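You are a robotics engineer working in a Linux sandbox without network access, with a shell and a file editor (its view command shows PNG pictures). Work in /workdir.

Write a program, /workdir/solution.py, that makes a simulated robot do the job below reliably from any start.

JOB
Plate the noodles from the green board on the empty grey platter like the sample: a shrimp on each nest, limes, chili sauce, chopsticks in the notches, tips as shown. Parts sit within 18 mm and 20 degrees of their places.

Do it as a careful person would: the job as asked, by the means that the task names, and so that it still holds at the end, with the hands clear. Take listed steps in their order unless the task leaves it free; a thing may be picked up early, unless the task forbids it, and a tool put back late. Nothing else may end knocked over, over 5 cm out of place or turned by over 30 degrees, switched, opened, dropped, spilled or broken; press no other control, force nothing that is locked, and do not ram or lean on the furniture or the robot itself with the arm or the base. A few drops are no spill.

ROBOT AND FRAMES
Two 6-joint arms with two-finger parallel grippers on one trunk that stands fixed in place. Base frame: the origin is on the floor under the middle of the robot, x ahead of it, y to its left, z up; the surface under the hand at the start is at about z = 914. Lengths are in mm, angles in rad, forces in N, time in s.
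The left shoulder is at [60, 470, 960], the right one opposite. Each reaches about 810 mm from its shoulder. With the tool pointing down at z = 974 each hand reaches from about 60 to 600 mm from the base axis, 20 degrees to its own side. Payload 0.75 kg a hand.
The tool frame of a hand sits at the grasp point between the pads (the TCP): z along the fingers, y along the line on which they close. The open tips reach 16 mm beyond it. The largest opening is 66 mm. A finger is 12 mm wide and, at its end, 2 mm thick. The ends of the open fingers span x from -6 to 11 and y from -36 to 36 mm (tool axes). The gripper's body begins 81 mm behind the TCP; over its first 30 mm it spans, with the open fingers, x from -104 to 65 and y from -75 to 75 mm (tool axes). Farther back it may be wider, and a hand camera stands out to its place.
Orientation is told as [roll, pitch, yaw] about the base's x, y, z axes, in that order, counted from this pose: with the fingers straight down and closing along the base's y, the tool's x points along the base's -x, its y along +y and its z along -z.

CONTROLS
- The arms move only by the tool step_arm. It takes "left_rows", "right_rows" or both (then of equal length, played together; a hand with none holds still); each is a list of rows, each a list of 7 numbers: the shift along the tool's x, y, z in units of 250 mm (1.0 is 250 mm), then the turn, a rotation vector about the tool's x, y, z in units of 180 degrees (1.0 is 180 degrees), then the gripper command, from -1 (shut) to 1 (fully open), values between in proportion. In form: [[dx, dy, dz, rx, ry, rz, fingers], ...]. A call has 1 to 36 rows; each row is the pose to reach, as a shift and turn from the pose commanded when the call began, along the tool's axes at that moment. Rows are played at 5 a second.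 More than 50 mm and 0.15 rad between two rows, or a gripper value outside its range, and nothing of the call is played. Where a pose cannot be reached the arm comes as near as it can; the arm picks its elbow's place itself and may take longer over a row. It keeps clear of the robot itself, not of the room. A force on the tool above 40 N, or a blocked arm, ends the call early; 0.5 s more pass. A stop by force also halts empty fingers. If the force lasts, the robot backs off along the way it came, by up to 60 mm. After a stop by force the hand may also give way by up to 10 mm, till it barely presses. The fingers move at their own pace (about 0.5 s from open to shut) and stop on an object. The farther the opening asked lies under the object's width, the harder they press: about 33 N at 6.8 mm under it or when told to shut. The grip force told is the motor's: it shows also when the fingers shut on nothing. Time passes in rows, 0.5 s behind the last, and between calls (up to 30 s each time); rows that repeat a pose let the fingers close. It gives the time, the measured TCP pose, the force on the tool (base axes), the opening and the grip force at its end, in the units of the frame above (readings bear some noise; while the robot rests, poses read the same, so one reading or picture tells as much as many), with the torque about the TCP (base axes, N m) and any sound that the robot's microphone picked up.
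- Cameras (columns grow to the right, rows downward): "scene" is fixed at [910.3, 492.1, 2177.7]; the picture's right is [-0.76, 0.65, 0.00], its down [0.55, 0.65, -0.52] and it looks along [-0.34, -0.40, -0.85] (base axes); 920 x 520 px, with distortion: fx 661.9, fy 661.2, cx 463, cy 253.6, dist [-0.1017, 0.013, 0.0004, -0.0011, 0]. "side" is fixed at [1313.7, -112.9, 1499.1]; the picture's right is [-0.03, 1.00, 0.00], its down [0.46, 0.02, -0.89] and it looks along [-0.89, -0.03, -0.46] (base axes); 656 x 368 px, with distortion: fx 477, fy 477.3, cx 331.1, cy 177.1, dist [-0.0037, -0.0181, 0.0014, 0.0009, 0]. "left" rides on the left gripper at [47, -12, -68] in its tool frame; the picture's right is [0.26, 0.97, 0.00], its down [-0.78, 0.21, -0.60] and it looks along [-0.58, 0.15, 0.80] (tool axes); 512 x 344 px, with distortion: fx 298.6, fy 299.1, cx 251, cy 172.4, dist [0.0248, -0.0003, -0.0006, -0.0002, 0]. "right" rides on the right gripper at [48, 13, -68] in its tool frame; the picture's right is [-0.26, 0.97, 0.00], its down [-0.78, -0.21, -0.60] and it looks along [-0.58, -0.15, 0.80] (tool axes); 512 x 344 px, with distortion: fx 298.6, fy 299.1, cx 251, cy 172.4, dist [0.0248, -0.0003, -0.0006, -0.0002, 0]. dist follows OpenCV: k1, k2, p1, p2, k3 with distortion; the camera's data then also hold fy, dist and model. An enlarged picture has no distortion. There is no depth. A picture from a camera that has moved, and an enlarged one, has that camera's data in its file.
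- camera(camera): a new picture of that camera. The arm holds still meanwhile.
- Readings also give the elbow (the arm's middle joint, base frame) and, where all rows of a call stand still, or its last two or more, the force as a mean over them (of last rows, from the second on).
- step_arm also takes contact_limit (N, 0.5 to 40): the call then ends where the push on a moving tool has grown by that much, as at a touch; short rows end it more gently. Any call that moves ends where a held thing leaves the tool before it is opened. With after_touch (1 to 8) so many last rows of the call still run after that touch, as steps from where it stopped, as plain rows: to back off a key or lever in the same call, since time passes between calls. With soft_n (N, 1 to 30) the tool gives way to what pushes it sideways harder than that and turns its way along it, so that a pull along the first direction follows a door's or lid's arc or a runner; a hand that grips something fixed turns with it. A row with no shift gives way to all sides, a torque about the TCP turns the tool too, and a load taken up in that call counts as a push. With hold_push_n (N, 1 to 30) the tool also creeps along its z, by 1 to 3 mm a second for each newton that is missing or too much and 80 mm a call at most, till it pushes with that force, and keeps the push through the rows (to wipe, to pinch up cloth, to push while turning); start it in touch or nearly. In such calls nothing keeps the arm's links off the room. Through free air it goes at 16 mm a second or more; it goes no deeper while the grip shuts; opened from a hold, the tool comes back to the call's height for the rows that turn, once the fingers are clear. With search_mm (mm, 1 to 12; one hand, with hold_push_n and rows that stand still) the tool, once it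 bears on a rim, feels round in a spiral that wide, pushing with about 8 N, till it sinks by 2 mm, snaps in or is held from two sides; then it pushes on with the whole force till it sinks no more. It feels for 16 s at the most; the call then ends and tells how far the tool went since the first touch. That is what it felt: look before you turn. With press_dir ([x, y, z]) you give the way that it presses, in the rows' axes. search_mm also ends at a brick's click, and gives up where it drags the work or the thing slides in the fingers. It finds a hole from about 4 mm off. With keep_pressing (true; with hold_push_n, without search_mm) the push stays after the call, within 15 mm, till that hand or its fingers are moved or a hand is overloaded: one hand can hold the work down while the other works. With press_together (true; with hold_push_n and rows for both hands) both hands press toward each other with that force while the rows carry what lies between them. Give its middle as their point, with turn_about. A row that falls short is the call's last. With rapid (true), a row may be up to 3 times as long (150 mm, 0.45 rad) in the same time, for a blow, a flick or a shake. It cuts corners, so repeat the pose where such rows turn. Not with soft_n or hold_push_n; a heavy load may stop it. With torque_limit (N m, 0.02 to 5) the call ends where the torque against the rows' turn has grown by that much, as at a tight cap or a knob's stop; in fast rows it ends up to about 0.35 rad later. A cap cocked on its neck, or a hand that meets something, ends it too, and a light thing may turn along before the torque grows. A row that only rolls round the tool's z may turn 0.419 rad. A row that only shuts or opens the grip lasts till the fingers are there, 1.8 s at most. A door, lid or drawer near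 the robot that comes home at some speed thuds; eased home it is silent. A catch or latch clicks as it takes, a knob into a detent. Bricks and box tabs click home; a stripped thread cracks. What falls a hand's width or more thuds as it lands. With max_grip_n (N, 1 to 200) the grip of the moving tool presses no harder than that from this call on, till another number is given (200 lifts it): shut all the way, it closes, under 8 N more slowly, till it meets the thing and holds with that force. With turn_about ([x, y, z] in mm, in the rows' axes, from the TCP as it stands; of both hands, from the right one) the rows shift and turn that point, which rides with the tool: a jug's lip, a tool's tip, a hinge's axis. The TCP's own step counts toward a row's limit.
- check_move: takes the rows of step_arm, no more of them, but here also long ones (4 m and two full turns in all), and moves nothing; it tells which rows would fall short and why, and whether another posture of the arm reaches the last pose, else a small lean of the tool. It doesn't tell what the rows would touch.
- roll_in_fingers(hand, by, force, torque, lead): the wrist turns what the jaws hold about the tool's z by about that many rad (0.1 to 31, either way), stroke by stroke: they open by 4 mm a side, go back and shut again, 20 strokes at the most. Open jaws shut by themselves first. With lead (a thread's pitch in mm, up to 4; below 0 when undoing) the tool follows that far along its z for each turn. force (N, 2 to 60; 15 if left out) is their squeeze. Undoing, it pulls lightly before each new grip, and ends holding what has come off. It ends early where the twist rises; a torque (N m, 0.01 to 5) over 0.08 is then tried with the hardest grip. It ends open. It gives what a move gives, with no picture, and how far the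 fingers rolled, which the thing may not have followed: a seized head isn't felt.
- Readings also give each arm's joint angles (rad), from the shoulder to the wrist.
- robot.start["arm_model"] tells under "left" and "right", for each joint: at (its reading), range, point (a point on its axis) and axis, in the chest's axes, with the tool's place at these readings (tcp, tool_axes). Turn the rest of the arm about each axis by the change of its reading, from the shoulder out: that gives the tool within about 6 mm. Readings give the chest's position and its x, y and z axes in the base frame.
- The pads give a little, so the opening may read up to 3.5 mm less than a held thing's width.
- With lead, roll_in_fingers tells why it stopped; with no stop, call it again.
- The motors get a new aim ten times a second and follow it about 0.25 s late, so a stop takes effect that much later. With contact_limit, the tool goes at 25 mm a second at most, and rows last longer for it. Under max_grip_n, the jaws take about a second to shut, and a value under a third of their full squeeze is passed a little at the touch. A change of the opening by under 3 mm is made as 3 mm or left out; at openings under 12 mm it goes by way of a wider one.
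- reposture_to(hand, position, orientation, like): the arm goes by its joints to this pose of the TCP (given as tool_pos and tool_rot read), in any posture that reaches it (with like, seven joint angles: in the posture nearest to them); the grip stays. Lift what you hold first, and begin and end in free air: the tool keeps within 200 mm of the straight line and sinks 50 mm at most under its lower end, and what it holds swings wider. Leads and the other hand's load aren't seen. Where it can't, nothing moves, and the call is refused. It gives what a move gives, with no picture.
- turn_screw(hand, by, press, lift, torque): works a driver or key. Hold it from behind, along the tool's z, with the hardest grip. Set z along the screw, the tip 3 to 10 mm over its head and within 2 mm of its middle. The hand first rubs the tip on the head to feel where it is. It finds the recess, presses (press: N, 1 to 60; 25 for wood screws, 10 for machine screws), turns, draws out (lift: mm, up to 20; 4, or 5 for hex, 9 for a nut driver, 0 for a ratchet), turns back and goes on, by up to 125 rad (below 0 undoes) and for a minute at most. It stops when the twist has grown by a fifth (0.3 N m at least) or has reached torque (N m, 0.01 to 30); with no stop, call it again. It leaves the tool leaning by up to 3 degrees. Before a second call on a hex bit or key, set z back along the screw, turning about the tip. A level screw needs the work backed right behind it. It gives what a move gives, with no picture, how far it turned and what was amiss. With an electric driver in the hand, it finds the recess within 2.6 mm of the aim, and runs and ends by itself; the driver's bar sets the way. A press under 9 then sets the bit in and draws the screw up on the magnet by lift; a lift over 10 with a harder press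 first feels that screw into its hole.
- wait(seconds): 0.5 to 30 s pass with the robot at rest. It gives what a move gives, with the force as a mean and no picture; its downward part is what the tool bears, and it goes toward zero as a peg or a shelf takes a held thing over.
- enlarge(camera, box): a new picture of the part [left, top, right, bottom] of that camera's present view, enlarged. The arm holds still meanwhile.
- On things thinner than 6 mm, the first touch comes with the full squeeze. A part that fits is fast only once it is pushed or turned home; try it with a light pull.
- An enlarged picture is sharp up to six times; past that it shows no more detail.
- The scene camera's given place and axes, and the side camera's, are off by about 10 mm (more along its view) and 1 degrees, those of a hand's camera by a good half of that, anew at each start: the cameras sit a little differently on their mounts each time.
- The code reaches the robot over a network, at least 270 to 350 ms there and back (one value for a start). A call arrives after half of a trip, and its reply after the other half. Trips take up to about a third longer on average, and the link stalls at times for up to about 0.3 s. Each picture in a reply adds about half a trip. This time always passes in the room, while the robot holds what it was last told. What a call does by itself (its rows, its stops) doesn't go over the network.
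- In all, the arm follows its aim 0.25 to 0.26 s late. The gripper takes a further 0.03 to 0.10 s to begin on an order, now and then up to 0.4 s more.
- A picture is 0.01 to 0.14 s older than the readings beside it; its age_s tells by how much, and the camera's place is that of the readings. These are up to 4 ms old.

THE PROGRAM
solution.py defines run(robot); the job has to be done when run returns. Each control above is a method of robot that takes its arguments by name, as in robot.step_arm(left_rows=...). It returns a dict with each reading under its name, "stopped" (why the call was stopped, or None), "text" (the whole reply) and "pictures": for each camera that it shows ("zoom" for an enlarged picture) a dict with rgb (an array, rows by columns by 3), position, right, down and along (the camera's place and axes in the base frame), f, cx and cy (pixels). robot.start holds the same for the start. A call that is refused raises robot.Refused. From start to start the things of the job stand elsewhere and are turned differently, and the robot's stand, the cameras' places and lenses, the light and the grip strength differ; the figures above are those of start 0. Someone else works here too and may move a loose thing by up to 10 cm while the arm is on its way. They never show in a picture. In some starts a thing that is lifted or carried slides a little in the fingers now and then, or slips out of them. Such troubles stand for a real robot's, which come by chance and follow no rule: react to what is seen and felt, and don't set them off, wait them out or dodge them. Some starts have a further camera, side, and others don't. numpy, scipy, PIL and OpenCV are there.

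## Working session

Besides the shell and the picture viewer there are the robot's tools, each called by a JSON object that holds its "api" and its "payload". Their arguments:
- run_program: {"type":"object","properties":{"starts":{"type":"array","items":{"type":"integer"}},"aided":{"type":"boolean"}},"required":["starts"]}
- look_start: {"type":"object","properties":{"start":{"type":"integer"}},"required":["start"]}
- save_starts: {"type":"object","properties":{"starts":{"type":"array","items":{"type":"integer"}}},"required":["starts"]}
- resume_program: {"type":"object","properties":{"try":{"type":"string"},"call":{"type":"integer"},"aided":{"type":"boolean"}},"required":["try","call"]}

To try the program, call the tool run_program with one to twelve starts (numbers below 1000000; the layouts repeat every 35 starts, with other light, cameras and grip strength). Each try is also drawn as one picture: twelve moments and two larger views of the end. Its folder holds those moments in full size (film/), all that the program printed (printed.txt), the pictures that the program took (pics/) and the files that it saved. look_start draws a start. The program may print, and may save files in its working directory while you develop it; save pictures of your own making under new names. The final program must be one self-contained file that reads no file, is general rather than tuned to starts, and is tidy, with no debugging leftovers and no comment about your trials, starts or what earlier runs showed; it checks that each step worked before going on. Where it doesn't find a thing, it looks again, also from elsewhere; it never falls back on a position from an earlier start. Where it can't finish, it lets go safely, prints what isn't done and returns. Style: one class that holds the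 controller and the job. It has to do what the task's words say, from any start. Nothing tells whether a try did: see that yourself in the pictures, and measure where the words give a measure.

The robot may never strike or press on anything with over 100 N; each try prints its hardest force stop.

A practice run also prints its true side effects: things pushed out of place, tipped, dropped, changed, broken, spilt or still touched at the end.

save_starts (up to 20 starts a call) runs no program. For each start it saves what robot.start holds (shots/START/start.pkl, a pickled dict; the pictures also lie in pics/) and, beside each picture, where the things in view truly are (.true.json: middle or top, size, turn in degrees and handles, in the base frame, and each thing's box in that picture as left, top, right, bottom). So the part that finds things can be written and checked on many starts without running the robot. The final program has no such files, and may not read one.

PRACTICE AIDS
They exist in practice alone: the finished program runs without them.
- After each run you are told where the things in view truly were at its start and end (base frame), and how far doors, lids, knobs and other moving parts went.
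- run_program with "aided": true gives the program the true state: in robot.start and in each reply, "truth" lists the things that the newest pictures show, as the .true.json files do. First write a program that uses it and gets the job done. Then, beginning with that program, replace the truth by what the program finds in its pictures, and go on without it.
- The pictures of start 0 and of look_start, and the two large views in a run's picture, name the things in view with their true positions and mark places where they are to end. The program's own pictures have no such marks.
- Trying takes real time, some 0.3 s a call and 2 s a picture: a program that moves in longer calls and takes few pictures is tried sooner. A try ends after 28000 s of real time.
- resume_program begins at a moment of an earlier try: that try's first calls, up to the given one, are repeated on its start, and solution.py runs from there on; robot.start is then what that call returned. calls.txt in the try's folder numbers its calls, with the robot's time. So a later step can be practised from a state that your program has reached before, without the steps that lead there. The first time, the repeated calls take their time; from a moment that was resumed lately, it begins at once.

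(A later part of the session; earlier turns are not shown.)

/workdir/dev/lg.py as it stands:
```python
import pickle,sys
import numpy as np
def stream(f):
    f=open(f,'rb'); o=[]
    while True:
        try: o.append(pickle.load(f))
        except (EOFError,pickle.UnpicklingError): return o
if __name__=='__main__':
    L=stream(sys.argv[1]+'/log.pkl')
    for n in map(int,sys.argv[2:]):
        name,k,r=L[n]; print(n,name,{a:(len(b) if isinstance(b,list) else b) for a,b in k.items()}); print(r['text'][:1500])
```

View /workdir/start0/pics/000_scene.png

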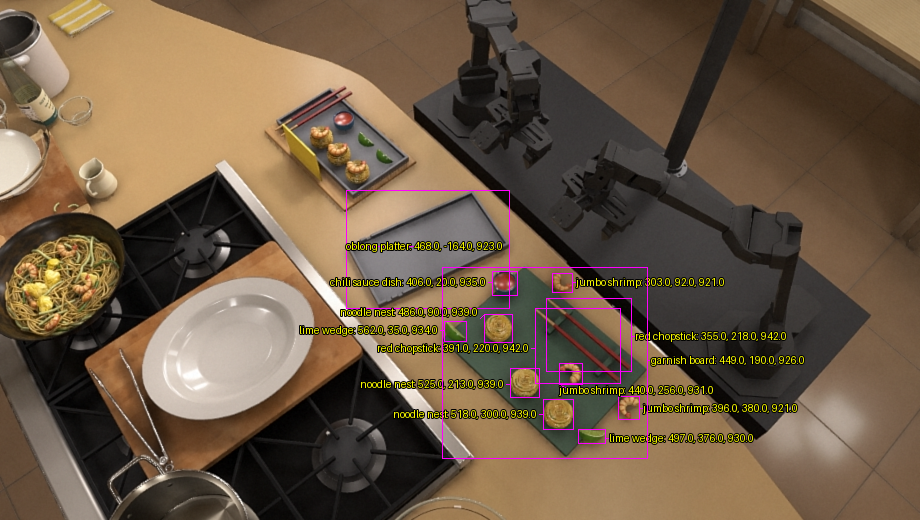

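```bash
cd /workdir; python - <<'E'
import sys; sys.path.insert(0,'dev')
from lg import *
L=stream('runs/010_start0/log.pkl')
print([k for k in L[75][2]])
am=L[0][2]['arm_model']
for h in am:
    print(h, am[h] if h=='left' else '')
import collections
for d in ('010_start0','010_start7'):
    for n,(name,k,r) in enumerate(stream(f'runs/{d}/log.pkl')):
        for l in r.get('text','').split('\n'):
            if any(w in l for w in ('reach','stop','sound','short','heard')): print(d,n,l[:220])
E
grep -n "MOVE\|PICK\|LOST\|WRONG\|stop\|force" runs/010_start7/dbg.txt | cut -c1-200
```

```text
['stopped', 'text', 't', 'left_tool_pos', 'left_tool_rot', 'left_contact_force', 'left_ft_torque', 'left_gripper_width', 'left_finger_force', 'left_joint angles', 'left_elbow', 'left hand out of reach, approached as far as the arm can', 'right_tool_pos', 'right_tool_rot', 'right_contact_force', 'right_ft_torque', 'right_gripper_width', 'right_finger_force', 'right_joint angles', 'right_elbow', "left joints allow a turn about the tool's z of", 'chest position', 'chest axes', 'truth', 'pictures']
left {'at': [1.05069, 0.28728, 0.0, 0.96831, -0.00035, 1.90328, 1.04667], 'range': [[-3.05433, 3.05433], [-1.81514, 1.22173], [0.0, 0.0], [0.03491, 3.10669], [-3.05433, 3.05433], [-1.8326, 2.19911], [-3.05433, 3.05433]], 'point': [[60.0, 470.0, -48.0], [60.0, 470.0, 0.0], [60.0, 470.0, 0.0], [130.6, 346.7, 270.8], [225.1, 181.7, 332.8], [272.4, 99.2, 363.8], [271.5, 100.7, 259.1]], 'axis': [[0.0, 0.0, -1.0], [0.8678, 0.497, 0.0], [0.0, 0.0, 0.0], [0.8678, 0.497, 0.0], [-0.4725, 0.825, -0.31], [0.8677, 0.4971, 0.0003], [0.0084, -0.0151, 0.9999]], 'slides': [False, False, False, False, False, False, False], 'tcp': [270.8, 102.2, 164.1], 'tool_axes': [[-1.0, 0.0031, 0.0076], [0.0032, 0.9999, 0.0151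], [-0.0076, 0.0151, -0.9999]]}
right 
010_start0 75 left hand out of reach, approached as far as the arm can: row 15 (row 15: joint 5 at its end (1 is at the shoulder); short by 9.0 mm and 0.017 rad)
010_start0 77 left hand out of reach, approached as far as the arm can: row 1 (row 1: joint 5 at its end (1 is at the shoulder); short by 37.0 mm and 0.035 rad)
010_start0 79 left hand out of reach, approached as far as the arm can: row 1 (row 1: joint 5 at its end (1 is at the shoulder); short by 23.0 mm and 0.017 rad)
010_start0 81 left hand out of reach, approached as far as the arm can: row 2 (row 2: joint 5 at its end (1 is at the shoulder); short by 12.0 mm and 0.0 rad)
010_start0 83 left hand out of reach, approached as far as the arm can: row 1 (row 1: joint 5 at its end (1 is at the shoulder); short by 30.0 mm and 0.017 rad)
010_start0 85 left hand out of reach, approached as far as the arm can: row 2 (row 2: joint 5 at its end (1 is at the shoulder); short by 39.0 mm and 0.017 rad)
010_start0 162 right hand out of reach, approached as far as the arm can: row 6 (row 6: joint 5 at its end (1 is at the shoulder); short by 12.0 mm and 0.0 rad)
010_start7 93 left hand out of reach, approached as far as the arm can: row 18 (row 18: joint 5 at its end (1 is at the shoulder); short by 10.0 mm and 0.035 rad)
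010_start7 95 left hand out of reach, approached as far as the arm can: row 1 (row 1: joint 5 at its end (1 is at the shoulder); short by 38.0 mm and 0.017 rad)
010_start7 96 left hand out of reach, approached as far as the arm can: row 1 (row 1: joint 5 at its end (1 is at the shoulder); short by 44.0 mm and 0.017 rad)
010_start7 98 left hand out of reach, approached as far as the arm can: row 1 (row 1: joint 5 at its end (1 is at the shoulder); short by 20.0 mm and 0.0 rad)
010_start7 100 left hand out of reach, approached as far as the arm can: row 1 (row 1: joint 5 at its end (1 is at the shoulder); short by 33.0 mm and 0.0 rad)
010_start7 102 left hand out of reach, approached as far as the arm can: row 1 (row 1: joint 5 at its end (1 is at the shoulder); short by 25.0 mm and 0.0 rad)
010_start7 111 stops so far: 1, the hardest at 54 N
010_start7 111 stopped in row 3 (left hand): the force on the tool passed its limit at 54 N (the readings are from after the stop); the commanded pose is now the measured one
010_start7 112 stops so far: 1, the hardest at 54 N
010_start7 113 stops so far: 1, the hardest at 54 N
010_start7 114 stops so far: 1, the hardest at 54 N
010_start7 117 stops so far: 1, the hardest at 54 N
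010_start7 119 stops so far: 1, the hardest at 54 N
010_start7 120 stops so far: 1, the hardest at 54 N
010_start7 121 stops so far: 1, the hardest at 54 N
010_start7 122 stops so far: 1, the hardest at 54 N
010_start7 124 stops so far: 1, the hardest at 54 N
010_start7 125 stops so far: 1, the hardest at 54 N
010_start7 126 stops so far: 1, the hardest at 54 N
010_start7 127 stops so far: 1, the hardest at 54 N
010_start7 128 stops so far: 1, the hardest at 54 N
010_start7 129 stops so far: 1, the hardest at 54 N
010_start7 131 stops so far: 1, the hardest at 54 N
010_start7 132 stops so far: 1, the hardest at 54 N
010_start7 135 stops so far: 1, the hardest at 54 N
010_start7 137 stops so far: 1, the hardest at 54 N
010_start7 138 stops so far: 1, the hardest at 54 N
010_start7 139 stops so far: 1, the hardest at 54 N
010_start7 140 stops so far: 1, the hardest at 54 N
010_start7 141 stops so far: 1, the hardest at 54 N
010_start7 143 stops so far: 1, the hardest at 54 N
010_start7 144 stops so far: 1, the hardest at 54 N
010_start7 145 stops so far: 1, the hardest at 54 N
010_start7 146 stops so far: 1, the hardest at 54 N
010_start7 148 stops so far: 1, the hardest at 54 N
010_start7 149 stops so far: 1, the hardest at 54 N
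010_start7 152 stops so far: 1, the hardest at 54 N
010_start7 153 stops so far: 1, the hardest at 54 N
010_start7 155 stops so far: 1, the hardest at 54 N
010_start7 156 stops so far: 1, the hardest at 54 N
010_start7 157 stops so far: 1, the hardest at 54 N
010_start7 158 stops so far: 1, the hardest at 54 N
010_start7 160 stops so far: 1, the hardest at 54 N
010_start7 161 stops so far: 1, the hardest at 54 N
010_start7 162 stops so far: 1, the hardest at 54 N
010_start7 163 stops so far: 1, the hardest at 54 N
010_start7 165 stops so far: 1, the hardest at 54 N
010_start7 168 stops so far: 1, the hardest at 54 N
010_start7 170 stops so far: 1, the hardest at 54 N
010_start7 173 stops so far: 1, the hardest at 54 N
010_start7 175 stops so far: 1, the hardest at 54 N
010_start7 176 stops so far: 1, the hardest at 54 N
010_start7 177 stops so far: 1, the hardest at 54 N
010_start7 178 stops so far: 1, the hardest at 54 N
010_start7 178 stopped in row 4 (left hand): the held thing left the tool; the commanded pose is now the measured one
010_start7 179 stops so far: 1, the hardest at 54 N
010_start7 180 stops so far: 1, the hardest at 54 N
010_start7 182 stops so far: 1, the hardest at 54 N
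010_start7 185 stops so far: 1, the hardest at 54 N
010_start7 187 stops so far: 1, the hardest at 54 N
010_start7 188 stops so far: 1, the hardest at 54 N
010_start7 189 stops so far: 1, the hardest at 54 N
010_start7 190 stops so far: 1, the hardest at 54 N
010_start7 190 stopped in row 4 (left hand): the held thing left the tool; the commanded pose is now the measured one
010_start7 191 stops so far: 1, the hardest at 54 N
010_start7 192 stops so far: 1, the hardest at 54 N
010_start7 193 stops so far: 1, the hardest at 54 N
010_start7 194 stops so far: 1, the hardest at 54 N
010_start7 195 stops so far: 1, the hardest at 54 N
010_start7 196 stops so far: 1, the hardest at 54 N
010_start7 198 stops so far: 1, the hardest at 54 N
010_start7 199 stops so far: 1, the hardest at 54 N
010_start7 202 stops so far: 1, the hardest at 54 N
010_start7 204 stops so far: 1, the hardest at 54 N
010_start7 205 stops so far: 1, the hardest at 54 N
010_start7 206 stops so far: 1, the hardest at 54 N
010_start7 207 stops so far: 1, the hardest at 54 N
010_start7 209 stops so far: 1, the hardest at 54 N
010_start7 210 stops so far: 1, the hardest at 54 N
010_start7 211 stops so far: 1, the hardest at 54 N
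010_start7 212 stops so far: 1, the hardest at 54 N
010_start7 214 stops so far: 1, the hardest at 54 N
010_start7 215 stops so far: 1, the hardest at 54 N
010_start7 218 stops so far: 1, the hardest at 54 N
010_start7 220 stops so far: 1, the hardest at 54 N
010_start7 221 stops so far: 1, the hardest at 54 N
010_start7 222 stops so far: 1, the hardest at 54 N
010_start7 223 stops so far: 1, the hardest at 54 N
010_start7 224 stops so far: 1, the hardest at 54 N
010_start7 225 stops so far: 1, the hardest at 54 N
010_start7 225 stopped in row 4 (left hand): the held thing left the tool; the commanded pose is now the measured one
010_start7 226 stops so far: 1, the hardest at 54 N
010_start7 227 stops so far: 1, the hardest at 54 N
010_start7 229 stops so far: 1, the hardest at 54 N
010_start7 232 stops so far: 1, the hardest at 54 N
010_start7 234 stops so far: 1, the hardest at 54 N
010_start7 235 stops so far: 1, the hardest at 54 N
010_start7 236 stops so far: 1, the hardest at 54 N
010_start7 237 stops so far: 1, the hardest at 54 N
010_start7 238 stops so far: 1, the hardest at 54 N
010_start7 238 stopped in row 3 (left hand): the held thing left the tool; the commanded pose is now the measured one
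010_start7 239 stops so far: 1, the hardest at 54 N
010_start7 240 stops so far: 1, the hardest at 54 N
010_start7 242 stops so far: 1, the hardest at 54 N
010_start7 245 stops so far: 1, the hardest at 54 N
010_start7 247 stops so far: 1, the hardest at 54 N
010_start7 248 stops so far: 1, the hardest at 54 N
010_start7 249 stops so far: 1, the hardest at 54 N
010_start7 250 stops so far: 1, the hardest at 54 N
010_start7 251 stops so far: 1, the hardest at 54 N
010_start7 251 stopped in row 3 (left hand): the held thing left the tool; the commanded pose is now the measured one
010_start7 252 stops so far: 1, the hardest at 54 N
010_start7 253 stops so far: 1, the hardest at 54 N
010_start7 254 stops so far: 1, the hardest at 54 N
010_start7 255 stops so far: 1, the hardest at 54 N
010_start7 256 stops so far: 1, the hardest at 54 N
010_start7 257 stops so far: 1, the hardest at 54 N
010_start7 258 stops so far: 1, the hardest at 54 N
010_start7 259 stops so far: 1, the hardest at 54 N
010_start7 261 stops so far: 1, the hardest at 54 N
010_start7 264 stops so far: 1, the hardest at 54 N
010_start7 266 stops so far: 1, the hardest at 54 N
010_start7 267 stops so far: 1, the hardest at 54 N
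010_start7 268 stops so far: 1, the hardest at 54 N
010_start7 269 stops so far: 1, the hardest at 54 N
010_start7 270 stops so far: 1, the hardest at 54 N
010_start7 271 stops so far: 1, the hardest at 54 N
010_start7 271 stopped in row 4 (left hand): the held thing left the tool; the commanded pose is now the measured one
010_start7 272 stops so far: 1, the hardest at 54 N
010_start7 273 stops so far: 1, the hardest at 54 N
010_start7 275 stops so far: 1, the hardest at 54 N
010_start7 278 stops so far: 1, the hardest at 54 N
010_start7 280 stops so far: 1, the hardest at 54 N
010_start7 281 stops so far: 1, the hardest at 54 N
010_start7 282 stops so far: 1, the hardest at 54 N
010_start7 283 stops so far: 1, the hardest at 54 N
010_start7 284 stops so far: 1, the hardest at 54 N
010_start7 286 stops so far: 1, the hardest at 54 N
010_start7 287 stops so far: 1, the hardest at 54 N
010_start7 288 stops so far: 1, the hardest at 54 N
010_start7 289 stops so far: 1, the hardest at 54 N
010_start7 291 stops so far: 1, the hardest at 54 N
010_start7 294 stops so far: 1, the hardest at 54 N
010_start7 295 stops so far: 1, the hardest at 54 N
010_start7 297 stops so far: 1, the hardest at 54 N
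010_start7 298 stops so far: 1, the hardest at 54 N
010_start7 299 stops so far: 1, the hardest at 54 N
010_start7 300 stops so far: 1, the hardest at 54 N
010_start7 301 stops so far: 1, the hardest at 54 N
010_start7 301 stopped in row 3 (right hand): the held thing left the tool; the commanded pose is now the measured one
010_start7 302 stops so far: 1, the hardest at 54 N
010_start7 303 stops so far: 1, the hardest at 54 N
010_start7 305 stops so far: 1, the hardest at 54 N
010_start7 306 stops so far: 1, the hardest at 54 N
010_start7 309 stops so far: 1, the hardest at 54 N
010_start7 310 stops so far: 1, the hardest at 54 N
010_start7 312 stops so far: 1, the hardest at 54 N
010_start7 313 stops so far: 1, the hardest at 54 N
010_start7 314 stops so far: 1, the hardest at 54 N
010_start7 315 stops so far: 1, the hardest at 54 N
010_start7 316 stops so far: 1, the hardest at 54 N
010_start7 316 stopped in row 4 (right hand): the held thing left the tool; the commanded pose is now the measured one
010_start7 317 stops so far: 1, the hardest at 54 N
010_start7 318 stops so far: 1, the hardest at 54 N
010_start7 320 stops so far: 1, the hardest at 54 N
010_start7 321 stops so far: 1, the hardest at 54 N
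010_start7 324 stops so far: 1, the hardest at 54 N
010_start7 325 stops so far: 1, the hardest at 54 N
010_start7 327 stops so far: 1, the hardest at 54 N
010_start7 328 stops so far: 1, the hardest at 54 N
010_start7 329 stops so far: 1, the hardest at 54 N
010_start7 330 stops so far: 1, the hardest at 54 N
010_start7 331 stops so far: 1, the hardest at 54 N
010_start7 332 stops so far: 1, the hardest at 54 N
010_start7 332 stopped in row 3 (right hand): the held thing left the tool; the commanded pose is now the measured one
010_start7 333 stops so far: 1, the hardest at 54 N
010_start7 334 stops so far: 1, the hardest at 54 N
010_start7 336 stops so far: 1, the hardest at 54 N
010_start7 337 stops so far: 1, the hardest at 54 N
010_start7 340 stops so far: 1, the hardest at 54 N
010_start7 341 stops so far: 1, the hardest at 54 N
010_start7 343 stops so far: 1, the hardest at 54 N
010_start7 344 stops so far: 1, the hardest at 54 N
010_start7 345 stops so far: 1, the hardest at 54 N
010_start7 346 stops so far: 1, the hardest at 54 N
010_start7 347 stops so far: 1, the hardest at 54 N
010_start7 347 stopped in row 3 (right hand): the held thing left the tool; the commanded pose is now the measured one
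010_start7 348 stops so far: 1, the hardest at 54 N
010_start7 349 stops so far: 1, the hardest at 54 N
010_start7 351 stops so far: 1, the hardest at 54 N
010_start7 352 stops so far: 1, the hardest at 54 N
010_start7 355 stops so far: 1, the hardest at 54 N
010_start7 356 stops so far: 1, the hardest at 54 N
010_start7 358 stops so far: 1, the hardest at 54 N
010_start7 359 stops so far: 1, the hardest at 54 N
010_start7 360 stops so far: 1, the hardest at 54 N
010_start7 361 stops so far: 1, the hardest at 54 N
010_start7 362 stops so far: 1, the hardest at 54 N
010_start7 362 stopped in row 3 (right hand): the held thing left the tool; the commanded pose is now the measured one
010_start7 363 stops so far: 1, the hardest at 54 N
010_start7 364 stops so far: 1, the hardest at 54 N
010_start7 366 stops so far: 1, the hardest at 54 N
010_start7 367 stops so far: 1, the hardest at 54 N
010_start7 370 stops so far: 1, the hardest at 54 N
010_start7 371 stops so far: 1, the hardest at 54 N
010_start7 373 stops so far: 1, the hardest at 54 N
010_start7 374 stops so far: 1, the hardest at 54 N
010_start7 375 stops so far: 1, the hardest at 54 N
010_start7 376 stops so far: 1, the hardest at 54 N
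010_start7 376 stopped in row 3 (right hand): the held thing left the tool; the commanded pose is now the measured one
010_start7 377 stops so far: 1, the hardest at 54 N
010_start7 378 stops so far: 1, the hardest at 54 N
010_start7 380 stops so far: 1, the hardest at 54 N
010_start7 381 stops so far: 1, the hardest at 54 N
010_start7 384 stops so far: 1, the hardest at 54 N
010_start7 385 stops so far: 1, the hardest at 54 N
010_start7 387 stops so far: 1, the hardest at 54 N
010_start7 388 stops so far: 1, the hardest at 54 N
010_start7 389 stops so far: 1, the hardest at 54 N
010_start7 390 stops so far: 1, the hardest at 54 N
010_start7 391 stops so far: 1, the hardest at 54 N
010_start7 393 stops so far: 1, the hardest at 54 N
010_start7 394 stops so far: 1, the hardest at 54 N
010_start7 395 stops so far: 1, the hardest at 54 N
010_start7 396 stops so far: 1, the hardest at 54 N
010_start7 398 stops so far: 1, the hardest at 54 N
010_start7 401 left hand out of reach, approached as far as the arm can: row 25 (row 25: joint 5 at its end (1 is at the shoulder); short by 29.0 mm and 0.105 rad)
010_start7 401 stops so far: 1, the hardest at 54 N
010_start7 403 left hand out of reach, approached as far as the arm can: row 1 (row 1: joint 5 at its end (1 is at the shoulder); short by 44.0 mm and 0.07 rad)
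010_start7 403 stops so far: 1, the hardest at 54 N
010_start7 404 left hand out of reach, approached as far as the arm can: row 1 (row 1: joint 5 at its end (1 is at the shoulder); short by 37.0 mm and 0.052 rad)
010_start7 404 stops so far: 1, the hardest at 54 N
010_start7 405 stops so far: 1, the hardest at 54 N
010_start7 406 left hand out of reach, approached as far as the arm can: row 1 (row 1: joint 5 at its end (1 is at the shoulder); short by 19.0 mm and 0.017 rad)
010_start7 406 stops so far: 1, the hardest at 54 N
010_start7 407 left hand out of reach, approached as far as the arm can: row 1 (row 1: joint 5 at its end (1 is at the shoulder); short by 44.0 mm and 0.052 rad)
010_start7 407 stops so far: 1, the hardest at 54 N
010_start7 408 stops so far: 1, the hardest at 54 N
010_start7 409 left hand out of reach, approached as far as the arm can: row 1 (row 1: joint 5 at its end (1 is at the shoulder); short by 26.0 mm and 0.035 rad)
010_start7 409 stops so far: 1, the hardest at 54 N
010_start7 410 stops so far: 1, the hardest at 54 N
010_start7 413 stops so far: 1, the hardest at 54 N
010_start7 415 stops so far: 1, the hardest at 54 N
010_start7 416 stops so far: 1, the hardest at 54 N
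010_start7 417 stops so far: 1, the hardest at 54 N
010_start7 418 stops so far: 1, the hardest at 54 N
010_start7 419 stops so far: 1, the hardest at 54 N
010_start7 420 stops so far: 1, the hardest at 54 N
010_start7 425 stops so far: 1, the hardest at 54 N
010_start7 426 stops so far: 1, the hardest at 54 N
010_start7 428 stops so far: 1, the hardest at 54 N
010_start7 429 stops so far: 1, the hardest at 54 N
010_start7 430 stops so far: 1, the hardest at 54 N
010_start7 431 stops so far: 1, the hardest at 54 N
010_start7 432 stops so far: 1, the hardest at 54 N
010_start7 433 left hand out of reach, approached as far as the arm can: row 5 (row 5: joint 5 at its end (1 is at the shoulder); short by 7.0 mm and 0.0 rad)
010_start7 433 stops so far: 1, the hardest at 54 N
010_start7 434 left hand out of reach, approached as far as the arm can: row 2 (row 2: joint 5 at its end (1 is at the shoulder); short by 6.0 mm and 0.035 rad)
010_start7 434 stops so far: 1, the hardest at 54 N
010_start7 435 left hand out of reach, approached as far as the arm can: row 13 (row 13: joint 5, 6 at its end (1 is at the shoulder); short by 8.0 mm and 0.052 rad)
010_start7 435 stops so far: 1, the hardest at 54 N
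010_start7 436 stops so far: 1, the hardest at 54 N
010_start7 437 left hand out of reach, approached as far as the arm can: row 9 (row 9: joint 6 at its end (1 is at the shoulder); short by 17.0 mm and 0.14 rad)
010_start7 437 stops so far: 1, the hardest at 54 N
010_start7 438 left hand out of reach, approached as far as the arm can: row 23 (row 23: joint 5 at its end (1 is at the shoulder); short by 6.0 mm and 0.035 rad)
010_start7 438 stops so far: 1, the hardest at 54 N
010_start7 443 left hand out of reach, approached as far as the arm can: row 21 (row 21: joint 5, 6 at its end (1 is at the shoulder); short by 6.0 mm and 0.035 rad)
010_start7 443 stops so far: 1, the hardest at 54 N
010_start7 445 left hand out of reach, approached as far as the arm can: row 1 (row 1: joint 5, 6 at its end (1 is at the shoulder); short by 26.0 mm and 0.14 rad)
010_start7 445 stops so far: 1, the hardest at 54 N
010_start7 446 stops so far: 1, the hardest at 54 N
010_start7 447 stops so far: 1, the hardest at 54 N
010_start7 448 stops so far: 1, the hardest at 54 N
010_start7 449 stops so far: 1, the hardest at 54 N
010_start7 450 stops so far: 1, the hardest at 54 N
010_start7 451 stops so far: 1, the hardest at 54 N
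010_start7 452 stops so far: 1, the hardest at 54 N
010_start7 453 stops so far: 1, the hardest at 54 N
010_start7 454 left hand out of reach, approached as far as the arm can: row 1 (row 1: joint 5 at its end (1 is at the shoulder); short by 18.0 mm and 0.052 rad)
010_start7 454 stops so far: 1, the hardest at 54 N
010_start7 455 stops so far: 1, the hardest at 54 N
010_start7 456 left hand out of reach, approached as far as the arm can: row 13 (row 13: joint 1 at its end (1 is at the shoulder); short by 17.0 mm and 0.07 rad)
010_start7 456 stops so far: 1, the hardest at 54 N
010_start7 457 stops so far: 1, the hardest at 54 N
34:[41 111s] MOVE nest left final cost 0.9 [588.7 277.1 935.3] lean 24 -> [493.4 -15.2 934. ] err [ 0.4  2.5 -1.7] yaw 0 tilt 24/26
64:[62 171s] MOVE nest left final cost 0.4 [559.7 460.1 939. ] lean 1 -> [420.1  -8.1 934. ] err [0.9 1.4 0. ] yaw 0 tilt 1/0
86:[77 214s] MOVE nest left final cost 0.0 [524.9 371.9 938.9] lean 1 -> [347.6   2.8 934. ] err [ 0.   1.2 -0.1] yaw 0 tilt 1/0
108:[92 252s] MOVE shrimp left final cost 2.3 [328.1 420.8 921.5] lean 2 -> [491.8 -13.5 957.7] err [ 1.5 -0.5  0.5] yaw -2 tilt 2/0
120:[102 272s] PICK FAILED
125:[105 276s] MOVE shrimp left final cost 2.1 [300.8 237.  920.5] lean 9 -> [491.8 -13.8 957.6] err [ 3.8  2.7 -0.5] yaw 4 tilt 9/0
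136:[111 299s]    move l 6 to [301.9 234.6 934. ] err [-2.9  4.8 -2. ] 2.0 F [0.9, -0.4, 0.8] w 56.8 0.2 stopped in row 3 (left hand): the force on the tool passed its limit at 54 N (the readings are 
138:[112 301s] PICK FAILED
144:[116 313s] MOVE shrimp left final cost 2.2 [300.3 233.7 921.7] lean 0 -> [491.7 -15.5 957.5] err [ 2.1 -0.9  0.7] yaw -1 tilt 0/0
170:[134 359s] MOVE shrimp left final cost 1.8 [330.2 420.9 920.8] lean 3 -> [419.7  -8.9 958. ] err [ 1.2  0.3 -0.2] yaw -2 tilt 3/0
193:[151 403s] MOVE shrimp left final cost 1.3 [325.3 339.6 925.3] lean 19 -> [348.6   1.1 958.2] err [ 1.1  2.5 -1.7] yaw -5 tilt 19/21
217:[167 448s] MOVE lime left final cost 1.7 [473.3 307.7 934.3] lean 0 -> [340.5 -76.1 929.4] err [0.7 0.5 0.3] yaw -1 tilt 0/0
222:        LOST lime [473.3 307.7 934.3] m-0.25
223:[169 458s] PICK FAILED
228:[172 464s] MOVE lime left final cost 1.5 [533.7 294.8 934.7] lean 1 -> [340.5 -76.1 929.4] err [ 1.2 -0.4  0.7] yaw 1 tilt 1/0
237:[178 483s]    move l 24 to [338.8 -75.4 955.6] err [195.  369.5  46.2] 3.9 F [2.1, -0.6, -0.9] w 0.0 25.1 stopped in row 4 (left hand): the held thing left the tool; the commanded pose is now the 
247:[184 493s] MOVE lime left final cost 1.6 [534.5 295.3 934.5] lean 0 -> [340.5 -76.1 929.4] err [ 0.9 -0.   0.5] yaw 0 tilt 0/0
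256:[190 512s]    move l 24 to [338.5 -75.3 955.6] err [195.5 370.1  44.9] 4.1 F [-0.8, 0.1, -2.7] w 8.8 0.0 stopped in row 4 (left hand): the held thing left the tool; the commanded pose is now the m
263:        LOST lime [341.2 -75.  930.1] m-0.67
269:[201 544s] MOVE lime left final cost 1.6 [536.4 292.8 936.8] lean 6 -> [340.5 -76.1 929.4] err [ 1.9 -2.5  2.8] yaw -1 tilt 6/0
292:[217 587s] MOVE lime left relay cost 5.0 [551.1 192.9 934. ] lean 3 -> [300.  105.  924.4] err [ 0.9 -0.2 -0. ] yaw 2 tilt 3/0
303:[225 609s]    move l 24 to [297.6 101.9 945.4] err [247.2  80.7  14.9] 143.9 F [1.5, -1.0, -0.1] w 0.0 25.9 stopped in row 4 (left hand): the held thing left the tool; the commanded pose is now th
312:[231 620s] MOVE lime left relay cost 4.7 [553.2 189.5 934. ] lean 2 -> [300.  105.  924.4] err [ 1.  -0.1 -0. ] yaw 1 tilt 2/0
322:[238 643s]    move l 24 to [298.4 104.3 952.1] err [249.9  77.8   9.3] 144.7 F [-1.1, 0.4, -3.2] w 0.0 7.9 stopped in row 3 (left hand): the held thing left the tool; the commanded pose is now the
331:[244 654s] MOVE lime left relay cost 4.8 [555.7 188.2 933.9] lean 2 -> [300.  105.  924.4] err [ 0.6 -0.3 -0.1] yaw 1 tilt 2/0
341:[251 675s]    move l 24 to [300.  104.3 947.1] err [250.2  77.3   8.3] 146.5 F [-0.9, 0.5, 0.3] w 8.1 2.4 stopped in row 3 (left hand): the held thing left the tool; the commanded pose is now the 
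350:        LOST lime [300.7 104.2 925.3] m-0.67
357:[263 711s] MOVE lime left relay cost 5.1 [556.3 187.2 934.3] lean 2 -> [300.  105.  924.4] err [ 1.2 -0.4  0.3] yaw 0 tilt 2/0
368:[271 734s]    move l 24 to [300.  104.5 946.8] err [251.9  77.9  14.3] 149.4 F [5.5, -3.2, 1.7] w 0.0 25.8 stopped in row 4 (left hand): the held thing left the tool; the commanded pose is now the
377:[277 745s] MOVE lime left relay cost 4.9 [556.3 187.7 934.1] lean 2 -> [300.  105.  924.4] err [ 1.4 -0.1  0.1] yaw 1 tilt 2/0
405:[293 787s] MOVE lime right final cost 1.5 [299.8 105.5 924.2] lean 1 -> [411.6 -86.2 929.4] err [0.1 0.  0.2] yaw 1 tilt 1/0
415:[301 812s]    move r 24 to [408.5 -84.1 957.7] err [-110.3  187.5   22.5] 88.3 F [2.2, 5.9, 2.0] w 0.0 25.9 stopped in row 3 (right hand): the held thing left the tool; the commanded pose is now t
424:[308 826s] MOVE lime right final cost 1.5 [299.2 106.2 924.2] lean 1 -> [411.4 -85.3 929.4] err [-0.1 -0.   0.2] yaw 1 tilt 1/0
434:[316 851s]    move r 24 to [408.2 -84.3 953.5] err [-109.6  186.9   29.3] 88.1 F [-1.5, -3.2, -1.0] w 0.0 24.9 stopped in row 4 (right hand): the held thing left the tool; the commanded pose is no
443:[323 865s] MOVE lime right final cost 1.5 [299.4 105.8 924.2] lean 1 -> [411.3 -85.1 929.4] err [-0.8  0.3  0.2] yaw 1 tilt 1/0
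454:[332 892s]    move r 24 to [408.5 -83.  958.3] err [-110.7  187.1   26. ] 87.3 F [2.9, 6.5, 1.8] w 0.0 26.1 stopped in row 3 (right hand): the held thing left the tool; the commanded pose is now t
463:[339 905s] MOVE lime right final cost 1.5 [298.8 105.1 924.2] lean 1 -> [411.3 -85.  929.4] err [-0.3 -0.4  0.2] yaw 1 tilt 1/0
473:[347 931s]    move r 24 to [408.5 -83.2 959. ] err [-111.2  185.7   21.2] 87.9 F [0.0, -0.5, -0.3] w 0.0 0.0 stopped in row 3 (right hand): the held thing left the tool; the commanded pose is now 
482:[354 945s] MOVE lime right final cost 1.5 [298.5 104.1 924.2] lean 1 -> [411.3 -84.9 929.4] err [-0.6 -0.4  0.2] yaw 1 tilt 1/0
492:[362 970s]    move r 24 to [409.3 -83.8 954.8] err [-110.3  185.2   28. ] 88.0 F [-2.2, -4.2, -2.2] w 0.0 0.0 stopped in row 3 (right hand): the held thing left the tool; the commanded pose is now
501:[369 983s] MOVE lime right final cost 1.1 [298.6 103.1 924.3] lean 1 -> [411.2 -84.9 929.4] err [-0.5 -0.5  0.3] yaw 0 tilt 1/0
510:[376 1007s]    move r 24 to [409.4 -84.6 956.1] err [-110.2  185.7   28.6] 87.9 F [0.4, 0.4, 0.2] w 0.0 0.1 stopped in row 3 (right hand): the held thing left the tool; the commanded pose is now t
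519:[383 1020s] MOVE lime right final cost 1.5 [299.7 102.5 924.2] lean 1 -> [411.2 -84.9 929.4] err [-0.4 -0.   0.2] yaw 0 tilt 1/0
543:[400 1065s] MOVE dish left relay cost 3.5 [422.8 191.7 932.8] lean 23 -> [300.  90. 925.] err [-0.2 -0.5 -0.2] yaw 0 tilt 23/25
554:[409 1084s] PICK FAILED
559:[412 1089s] MOVE dish left relay cost 3.5 [422.9 191.5 933.2] lean 24 -> [300.  90. 925.] err [-0.  -0.8  0.2] yaw 0 tilt 24/25
570:[419 1110s] PICK FAILED
572:[421 1117s]   see scene p9 b2 WRONG 
573:        LOST dish [422.2 192.8 932.2] m0.50
574:[422 1117s]   see scene p10 b2 WRONG 
577:[423 1117s]   see scene p10 b3 WRONG
578:[424 1117s]   see scene p10 b2 WRONG
580:[424 1117s] MOVE stick left relay cost 6.2 [422.8 420.9 943.1] lean 15 -> [360.  120.  918.1] err [1.7 5.8 1.1] yaw -0 tilt 15/0
591:[432 1145s] PICK FAILED
595:[439 1164s]   see scene p9 b2 WRONG
596:[440 1164s]   see scene p10 b2 WRONG 
598:[441 1164s]   see scene p10 b3 WRONG
599:[442 1164s]   see scene p10 b2 WRONG
601:[442 1164s] MOVE stick left relay cost 6.1 [414.2 423.  942.8] lean 14 -> [360.  120.  918.1] err [1.1 6.7 0.8] yaw 0 tilt 14/0
612:[453 1222s] PICK FAILED
```

```bash
cd /workdir/runs/010_start7; sed -n '228,291p;377,404p;519,542p' dbg.txt | grep -v "upd \(ne\|sh\|st\|di\)\|see " | cut -c1-170
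```

```text
[172 464s] MOVE lime left final cost 1.5 [533.7 294.8 934.7] lean 1 -> [340.5 -76.1 929.4] err [ 1.2 -0.4  0.7] yaw 1 tilt 1/0
[172 464s]   grip w21.0 tilt 23 at [531.4 296.2 943.4]
[173 475s]    move l 36 to [512.7 299.6 987.5] err [-1.1 -0.7  1.2] 0.2 F [0.9, -1.2, 1.4] w 34.5 0.0  
        upd lime [533.9 294.6 934.4] by 0.4/1 m0.92 e0.98 err [ 1.2 -0.5  0.4] yaw 0 tilt 2/0
[174 475s]   grip w21.0 tilt 23 at [530.9 296.  945. ]
[175 477s]    move l 8 to [517.1 298.  978.2] err [-0.9 -0.2 -0.9] 0.4 F [-4.9, 2.8, -1.3] w 34.5 0.0  
[176 479s]    move l 6 to [530.9 296.  945. ] err [-0.9 -0.6 -0.6] 0.5 F [-4.3, 1.8, -0.7] w 34.5 0.2  
[177 481s]    fingers 0 -> 19.6 3.1 
[178 483s]    move l 24 to [338.8 -75.4 955.6] err [195.  369.5  46.2] 3.9 F [2.1, -0.6, -0.9] w 0.0 25.1 stopped in row 4 (left hand): the held thing left the tool; the 
[179 485s]    fingers 12.0 -> 12.1 0.1 
[180 487s]    move l 10 to [ 513.7  296.7 1047.9] err [ 0.1 -0.6  8.6] 1.2 F [0.3, 0.4, -2.7] w 12.1 0.0  
[182 493s]    move l 42 to [ 250.  700. 1140.] err [-1.4 -0.5  0.9] 0.5 F [3.2, 2.8, 2.2] w 12.1 0.1  
        NEW lime [539.3 291.7 934.6] m0.76 e0.46 err [ 5.8 -3.5  0.6] yaw -9 tilt 0/0
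        upd lime [534.5 295.3 934.5] by 6.0/9 m0.97 e0.95 err [ 0.9 -0.   0.5] yaw 0 tilt 0/0
[184 493s] PLACES xxxxxx----- missing [] real 509s
[184 493s] MOVE lime left final cost 1.6 [534.5 295.3 934.5] lean 0 -> [340.5 -76.1 929.4] err [ 0.9 -0.   0.5] yaw 0 tilt 0/0
[184 493s]   grip w21.0 tilt 24 at [532.1 296.8 943.1]
[185 504s]    move l 36 to [512.9 301.1 986.9] err [ 0.3 -1.   2.2] 0.5 F [0.7, -0.1, 2.9] w 34.1 0.1  
        upd lime [534.7 295.  934.3] by 0.4/2 m0.96 e0.96 err [ 1.  -0.2  0.3] yaw 1 tilt 1/0
[186 504s]   grip w21.0 tilt 23 at [531.6 296.5 944.8]
[187 506s]    move l 8 to [517.7 299.  978. ] err [-0.3  0.8 -0. ] 0.5 F [-4.2, 1.2, -1.1] w 34.1 0.1  
[188 508s]    move l 6 to [531.6 296.5 944.8] err [-0.7  0.6 -0.3] 0.3 F [-3.7, 1.3, -0.2] w 34.1 0.0  
[189 510s]    fingers 0 -> 19.6 3.7 
[190 512s]    move l 24 to [338.5 -75.3 955.6] err [195.5 370.1  44.9] 4.1 F [-0.8, 0.1, -2.7] w 8.8 0.0 stopped in row 4 (left hand): the held thing left the tool; the c
[192 528s]    move l 6 to [338.5 -75.3 948.6] err [ 1.6 -1.   7.7] 1.1 F [-3.2, 8.7, -1.9] w 0.0 25.7  
[193 529s]    move l 6 to [338.5 -75.3 948.6] err [ 0.1 -1.2  0.9] 0.4 F [-0.3, -1.3, 1.2] w 0.0 26.0  
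[194 530s]    move l 3 to [338.5 -75.3 940.9] err [0.7 1.2 1.4] 0.3 F [4.2, -11.0, 1.4] w 0.0 25.6  
[195 532s]    fingers 12.0 -> 12.1 0.1 
[196 534s]    move l 10 to [318.5 -70.8 988.9] err [0.4 0.  0.8] 0.3 F [0.2, 0.2, -3.1] w 12.1 0.1  
        LOST lime [341.2 -75.  930.1] m-0.67
[199 544s]    move l 42 to [ 250.  700. 1140.] err [-0.1 -0.9  4. ] 0.5 F [2.0, 2.7, 2.7] w 12.1 0.1  
        NEW lime [536.9 292.6 936.9] m0.91 e0.97 err [ 2.3 -2.7  2.9] yaw -2 tilt 8/0
[201 544s] PLACES xxxxxx----- missing [] real 557s
[201 544s] MOVE lime left final cost 1.6 [536.4 292.8 936.8] lean 6 -> [340.5 -76.1 929.4] err [ 1.9 -2.5  2.8] yaw -1 tilt 6/0
[201 544s]   grip w21.0 tilt 26 at [534.1 295.4 945.2]
[202 555s]    move l 36 to [515.4 304.9 988.4] err [-0.   0.9  2.1] 0.3 F [0.2, -0.3, 2.5] w 34.1 0.1  
        upd lime [535.5 294.5 933.9] by 3.5/8 m0.95 e1.00 err [ 0.9 -0.7 -0.1] yaw 1 tilt 2/0
[203 555s]   grip w21.0 tilt 17 at [534.6 298.4 946.5]
[204 558s]    move l 8 to [526.6 305.4 980.9] err [-0.2  1.2 -0.2] 0.2 F [-4.2, 1.7, -0.2] w 34.1 0.0  
[205 560s]    move l 6 to [534.6 298.4 946.5] err [ 0.  -0.1  0.5] 0.1 F [0.4, -0.2, 1.8] w 34.1 0.1  
[206 562s]    fingers 0 -> 19.4 4.9 
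[207 569s]    move l 24 to [338.8 -73.2 955.3] err [-2.1 -0.9  0.3] 0.6 F [4.7, -10.2, 0.6] w 19.1 4.2  
[208 569s]   held lime shift(tool) [-1.1 -0.9  2.7] turn [ 2.1 -3.   1.6] m0.84 e0.87 err [ 1.3 -0.6 -0.6] yaw -1 tilt 3/3
[209 571s]    move l 6 to [337.8 -72.1 949.8] err [1.3 0.7 0.2] 0.5 F [-4.2, 7.1, -2.4] w 19.1 4.1  
[210 573s]    move l 3 to [337.8 -72.1 942.1] err [ 0.9 -0.3  0.6] 0.5 F [0.6, -0.7, 1.5] w 19.1 4.3  
[211 574s]    fingers 31.1 -> 30.8 0.1 
[212 576s]    move l 10 to [328.7 -64.2 990. ] err [-0.2 -0.1 -0.6] 0.3 F [0.1, -0.3, -3.0] w 31.0 0.1  
        upd lime [342.5 -77.8 927.1] by 2.8/2 m0.90 e0.97 err [ 2.1 -1.7 -2.9] yaw -1 tilt 2/0
[215 587s]    move l 42 to [ 250.  700. 1140.] err [ 0.8 -0.3  2.7] 0.5 F [2.3, 2.1, 1.8] w 31.0 0.2  
        upd lime [340.  -76.9 929.4] by 3.5/2 m0.91 e0.95 err [-0.4 -0.8 -0.6] yaw -2 tilt 1/0
[217 587s] PLACES xxxxxx-x--- missing [] real 600s
[277 745s] MOVE lime left relay cost 4.9 [556.3 187.7 934.1] lean 2 -> [300.  105.  924.4] err [ 1.4 -0.1  0.1] yaw 1 tilt 2/0
[277 745s]   grip w21.0 tilt 7 at [557.9 188.1 942.9]
[278 756s]    move l 36 to [546.1 189.  990.5] err [-2.4 -1.7  2.5] 0.6 F [1.3, -0.7, 1.5] w 34.1 0.1  
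        upd lime [556.2 188.3 933.4] by 0.9/1 m0.86 e0.98 err [ 1.4  0.3 -0.6] yaw 0 tilt 2/0
[279 756s]   grip w21.0 tilt 6 at [557.8 188.8 942.3]
[280 759s]    move l 8 to [554.5 186.5 978.1] err [ 0.7 -2.2  0.7] 0.5 F [2.9, -2.3, 2.2] w 34.1 0.0  
[281 761s]    move l 6 to [557.8 188.8 942.3] err [-0.4 -0.2  4.1] 0.4 F [8.6, -4.7, 1.8] w 34.1 0.1  
[282 762s]    move l 6 to [557.8 188.8 942.3] err [-0.2  0.6 -0.9] 0.1 F [-3.5, 3.0, -0.1] w 34.1 0.1  
[283 764s]    fingers 0 -> 22.7 4.5 
[284 772s]    move l 24 to [299.7 103.6 947.1] err [-0.8 -0.7  1.7] 0.3 F [-0.2, -1.1, 1.4] w 22.7 4.5  
[285 772s]   held lime shift(tool) [-0.5  1.2  1.7] turn [ 3.9 -0.7 -0.8] m0.64 e0.91 err [ 1.2 -1.2 -0.8] yaw 1 tilt 4/2
        upd lime [337.9 -77.7 929.5] by 2.0/24 m0.81 e0.68 err [-2.2 -1.7 -0.5] yaw 21 tilt 0/0
[286 774s]    move l 6 to [298.  104.6 940.6] err [ 0.6 -0.   0.4] 0.1 F [3.2, -3.6, -0.7] w 22.7 4.0  
[287 776s]    move l 3 to [298.  104.6 932.9] err [-0.2 -0.3  0.7] 0.2 F [0.8, 0.3, 6.4] w 22.7 4.3  
[288 777s]    fingers 34.7 -> 34.1 0.2 
[289 779s]    move l 10 to [297.6 111.5 983.7] err [ 0.5  0.8 -1.3] 0.3 F [0.9, -0.2, -2.6] w 34.5 0.1  
        upd lime [301.2 104.2 922. ] by 2.9/4 m0.76 e0.94 err [ 1.5 -1.2 -2. ] yaw 0 tilt 3/0
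[291 787s]    move l 42 to [ 250.  700. 1140.] err [-1.   0.3  2. ] 0.5 F [3.1, 3.1, 2.7] w 34.5 0.0  
        upd lime [339.8 -77.1 929.4] by 2.1/20 m0.91 e0.97 err [-0.4 -0.9 -0.6] yaw -2 tilt 1/0 
        upd lime [300.1 105.8 924.3] by 3.0/4 m0.80 e0.92 err [0.4 0.4 0.3] yaw 1 tilt 1/0
[293 787s] PLACES xxxxxx-x--- missing [] real 807s
[383 1020s] MOVE lime right final cost 1.5 [299.7 102.5 924.2] lean 1 -> [411.2 -84.9 929.4] err [-0.4 -0.   0.2] yaw 0 tilt 1/0
[383 1020s]   grip w21.0 tilt 23 at [298.2  99.5 934.7]
[385 1035s]    move r 36 to [295.2  81.1 979. ] err [0.  0.2 3. ] 0.3 F [3.7, 8.2, 1.0] w 34.1 0.0  
        upd lime [299.8 102.7 923.8] by 0.5/1 m0.81 e0.82 err [-0.3  0.1 -0.2] yaw -0 tilt 2/0
[386 1035s]   grip w21.0 tilt 23 at [298.4  99.5 934.3]
[387 1037s]    move r 8 to [296.7  85.6 967.4] err [ 1.1 -1.2  0.8] 0.3 F [-1.2, -2.6, 1.5] w 34.1 0.2  
[388 1039s]    move r 6 to [298.4  99.5 934.3] err [1.8 0.1 0.7] 0.2 F [-2.6, -6.5, -0.8] w 34.1 0.0  
[389 1040s]    move r 6 to [298.4  99.5 934.3] err [ 0.5 -0.4 -0.5] 0.2 F [4.5, 8.7, -0.3] w 34.1 0.1  
[390 1043s]    fingers 0 -> 20.5 3.6 
[391 1048s]    move r 24 to [407.  -83.4 955.5] err [-0.2 -0.2  2.1] 0.4 F [0.3, 1.5, 1.9] w 19.4 4.6  
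[392 1048s]   held lime shift(tool) [ 0.  -1.4  2. ] turn [-6.4 -1.5  3.6] m0.90 e0.93 err [ 2.  -2.  -2.6] yaw -0 tilt 8/6
[393 1051s]    move r 6 to [407.  -80.4 950.1] err [-0.1 -0.2 -0. ] 0.3 F [-2.8, -5.7, -0.9] w 19.4 4.7  
[394 1053s]    move r 3 to [407.  -80.4 942.4] err [0.  0.8 1.1] 0.2 F [0.1, 1.2, 1.4] w 19.4 4.6  
[395 1054s]    fingers 31.4 -> 31.2 0.0 
[396 1056s]    move r 10 to [388.8 -71.3 988.3] err [-1.   0.3 -0.3] 0.3 F [-0.5, 1.1, -2.1] w 31.2 0.1  
        upd lime [411.1 -84.2 927.7] by 2.0/2 m0.81 e0.98 err [ 2.4 -1.5 -2.3] yaw -1 tilt 2/0
[398 1065s]    move r 42 to [ 250. -700. 1140.] err [1.8 0.9 1.7] 0.6 F [1.7, -3.2, 2.4] w 31.2 0.0  
        upd lime [409.1 -83.1 929.4] by 2.9/3 m0.92 e0.88 err [ 0.3 -0.3 -0.6] yaw -2 tilt 1/0
[400 1065s] PLACES xxxxxxxx--- missing [] real 1067s
```

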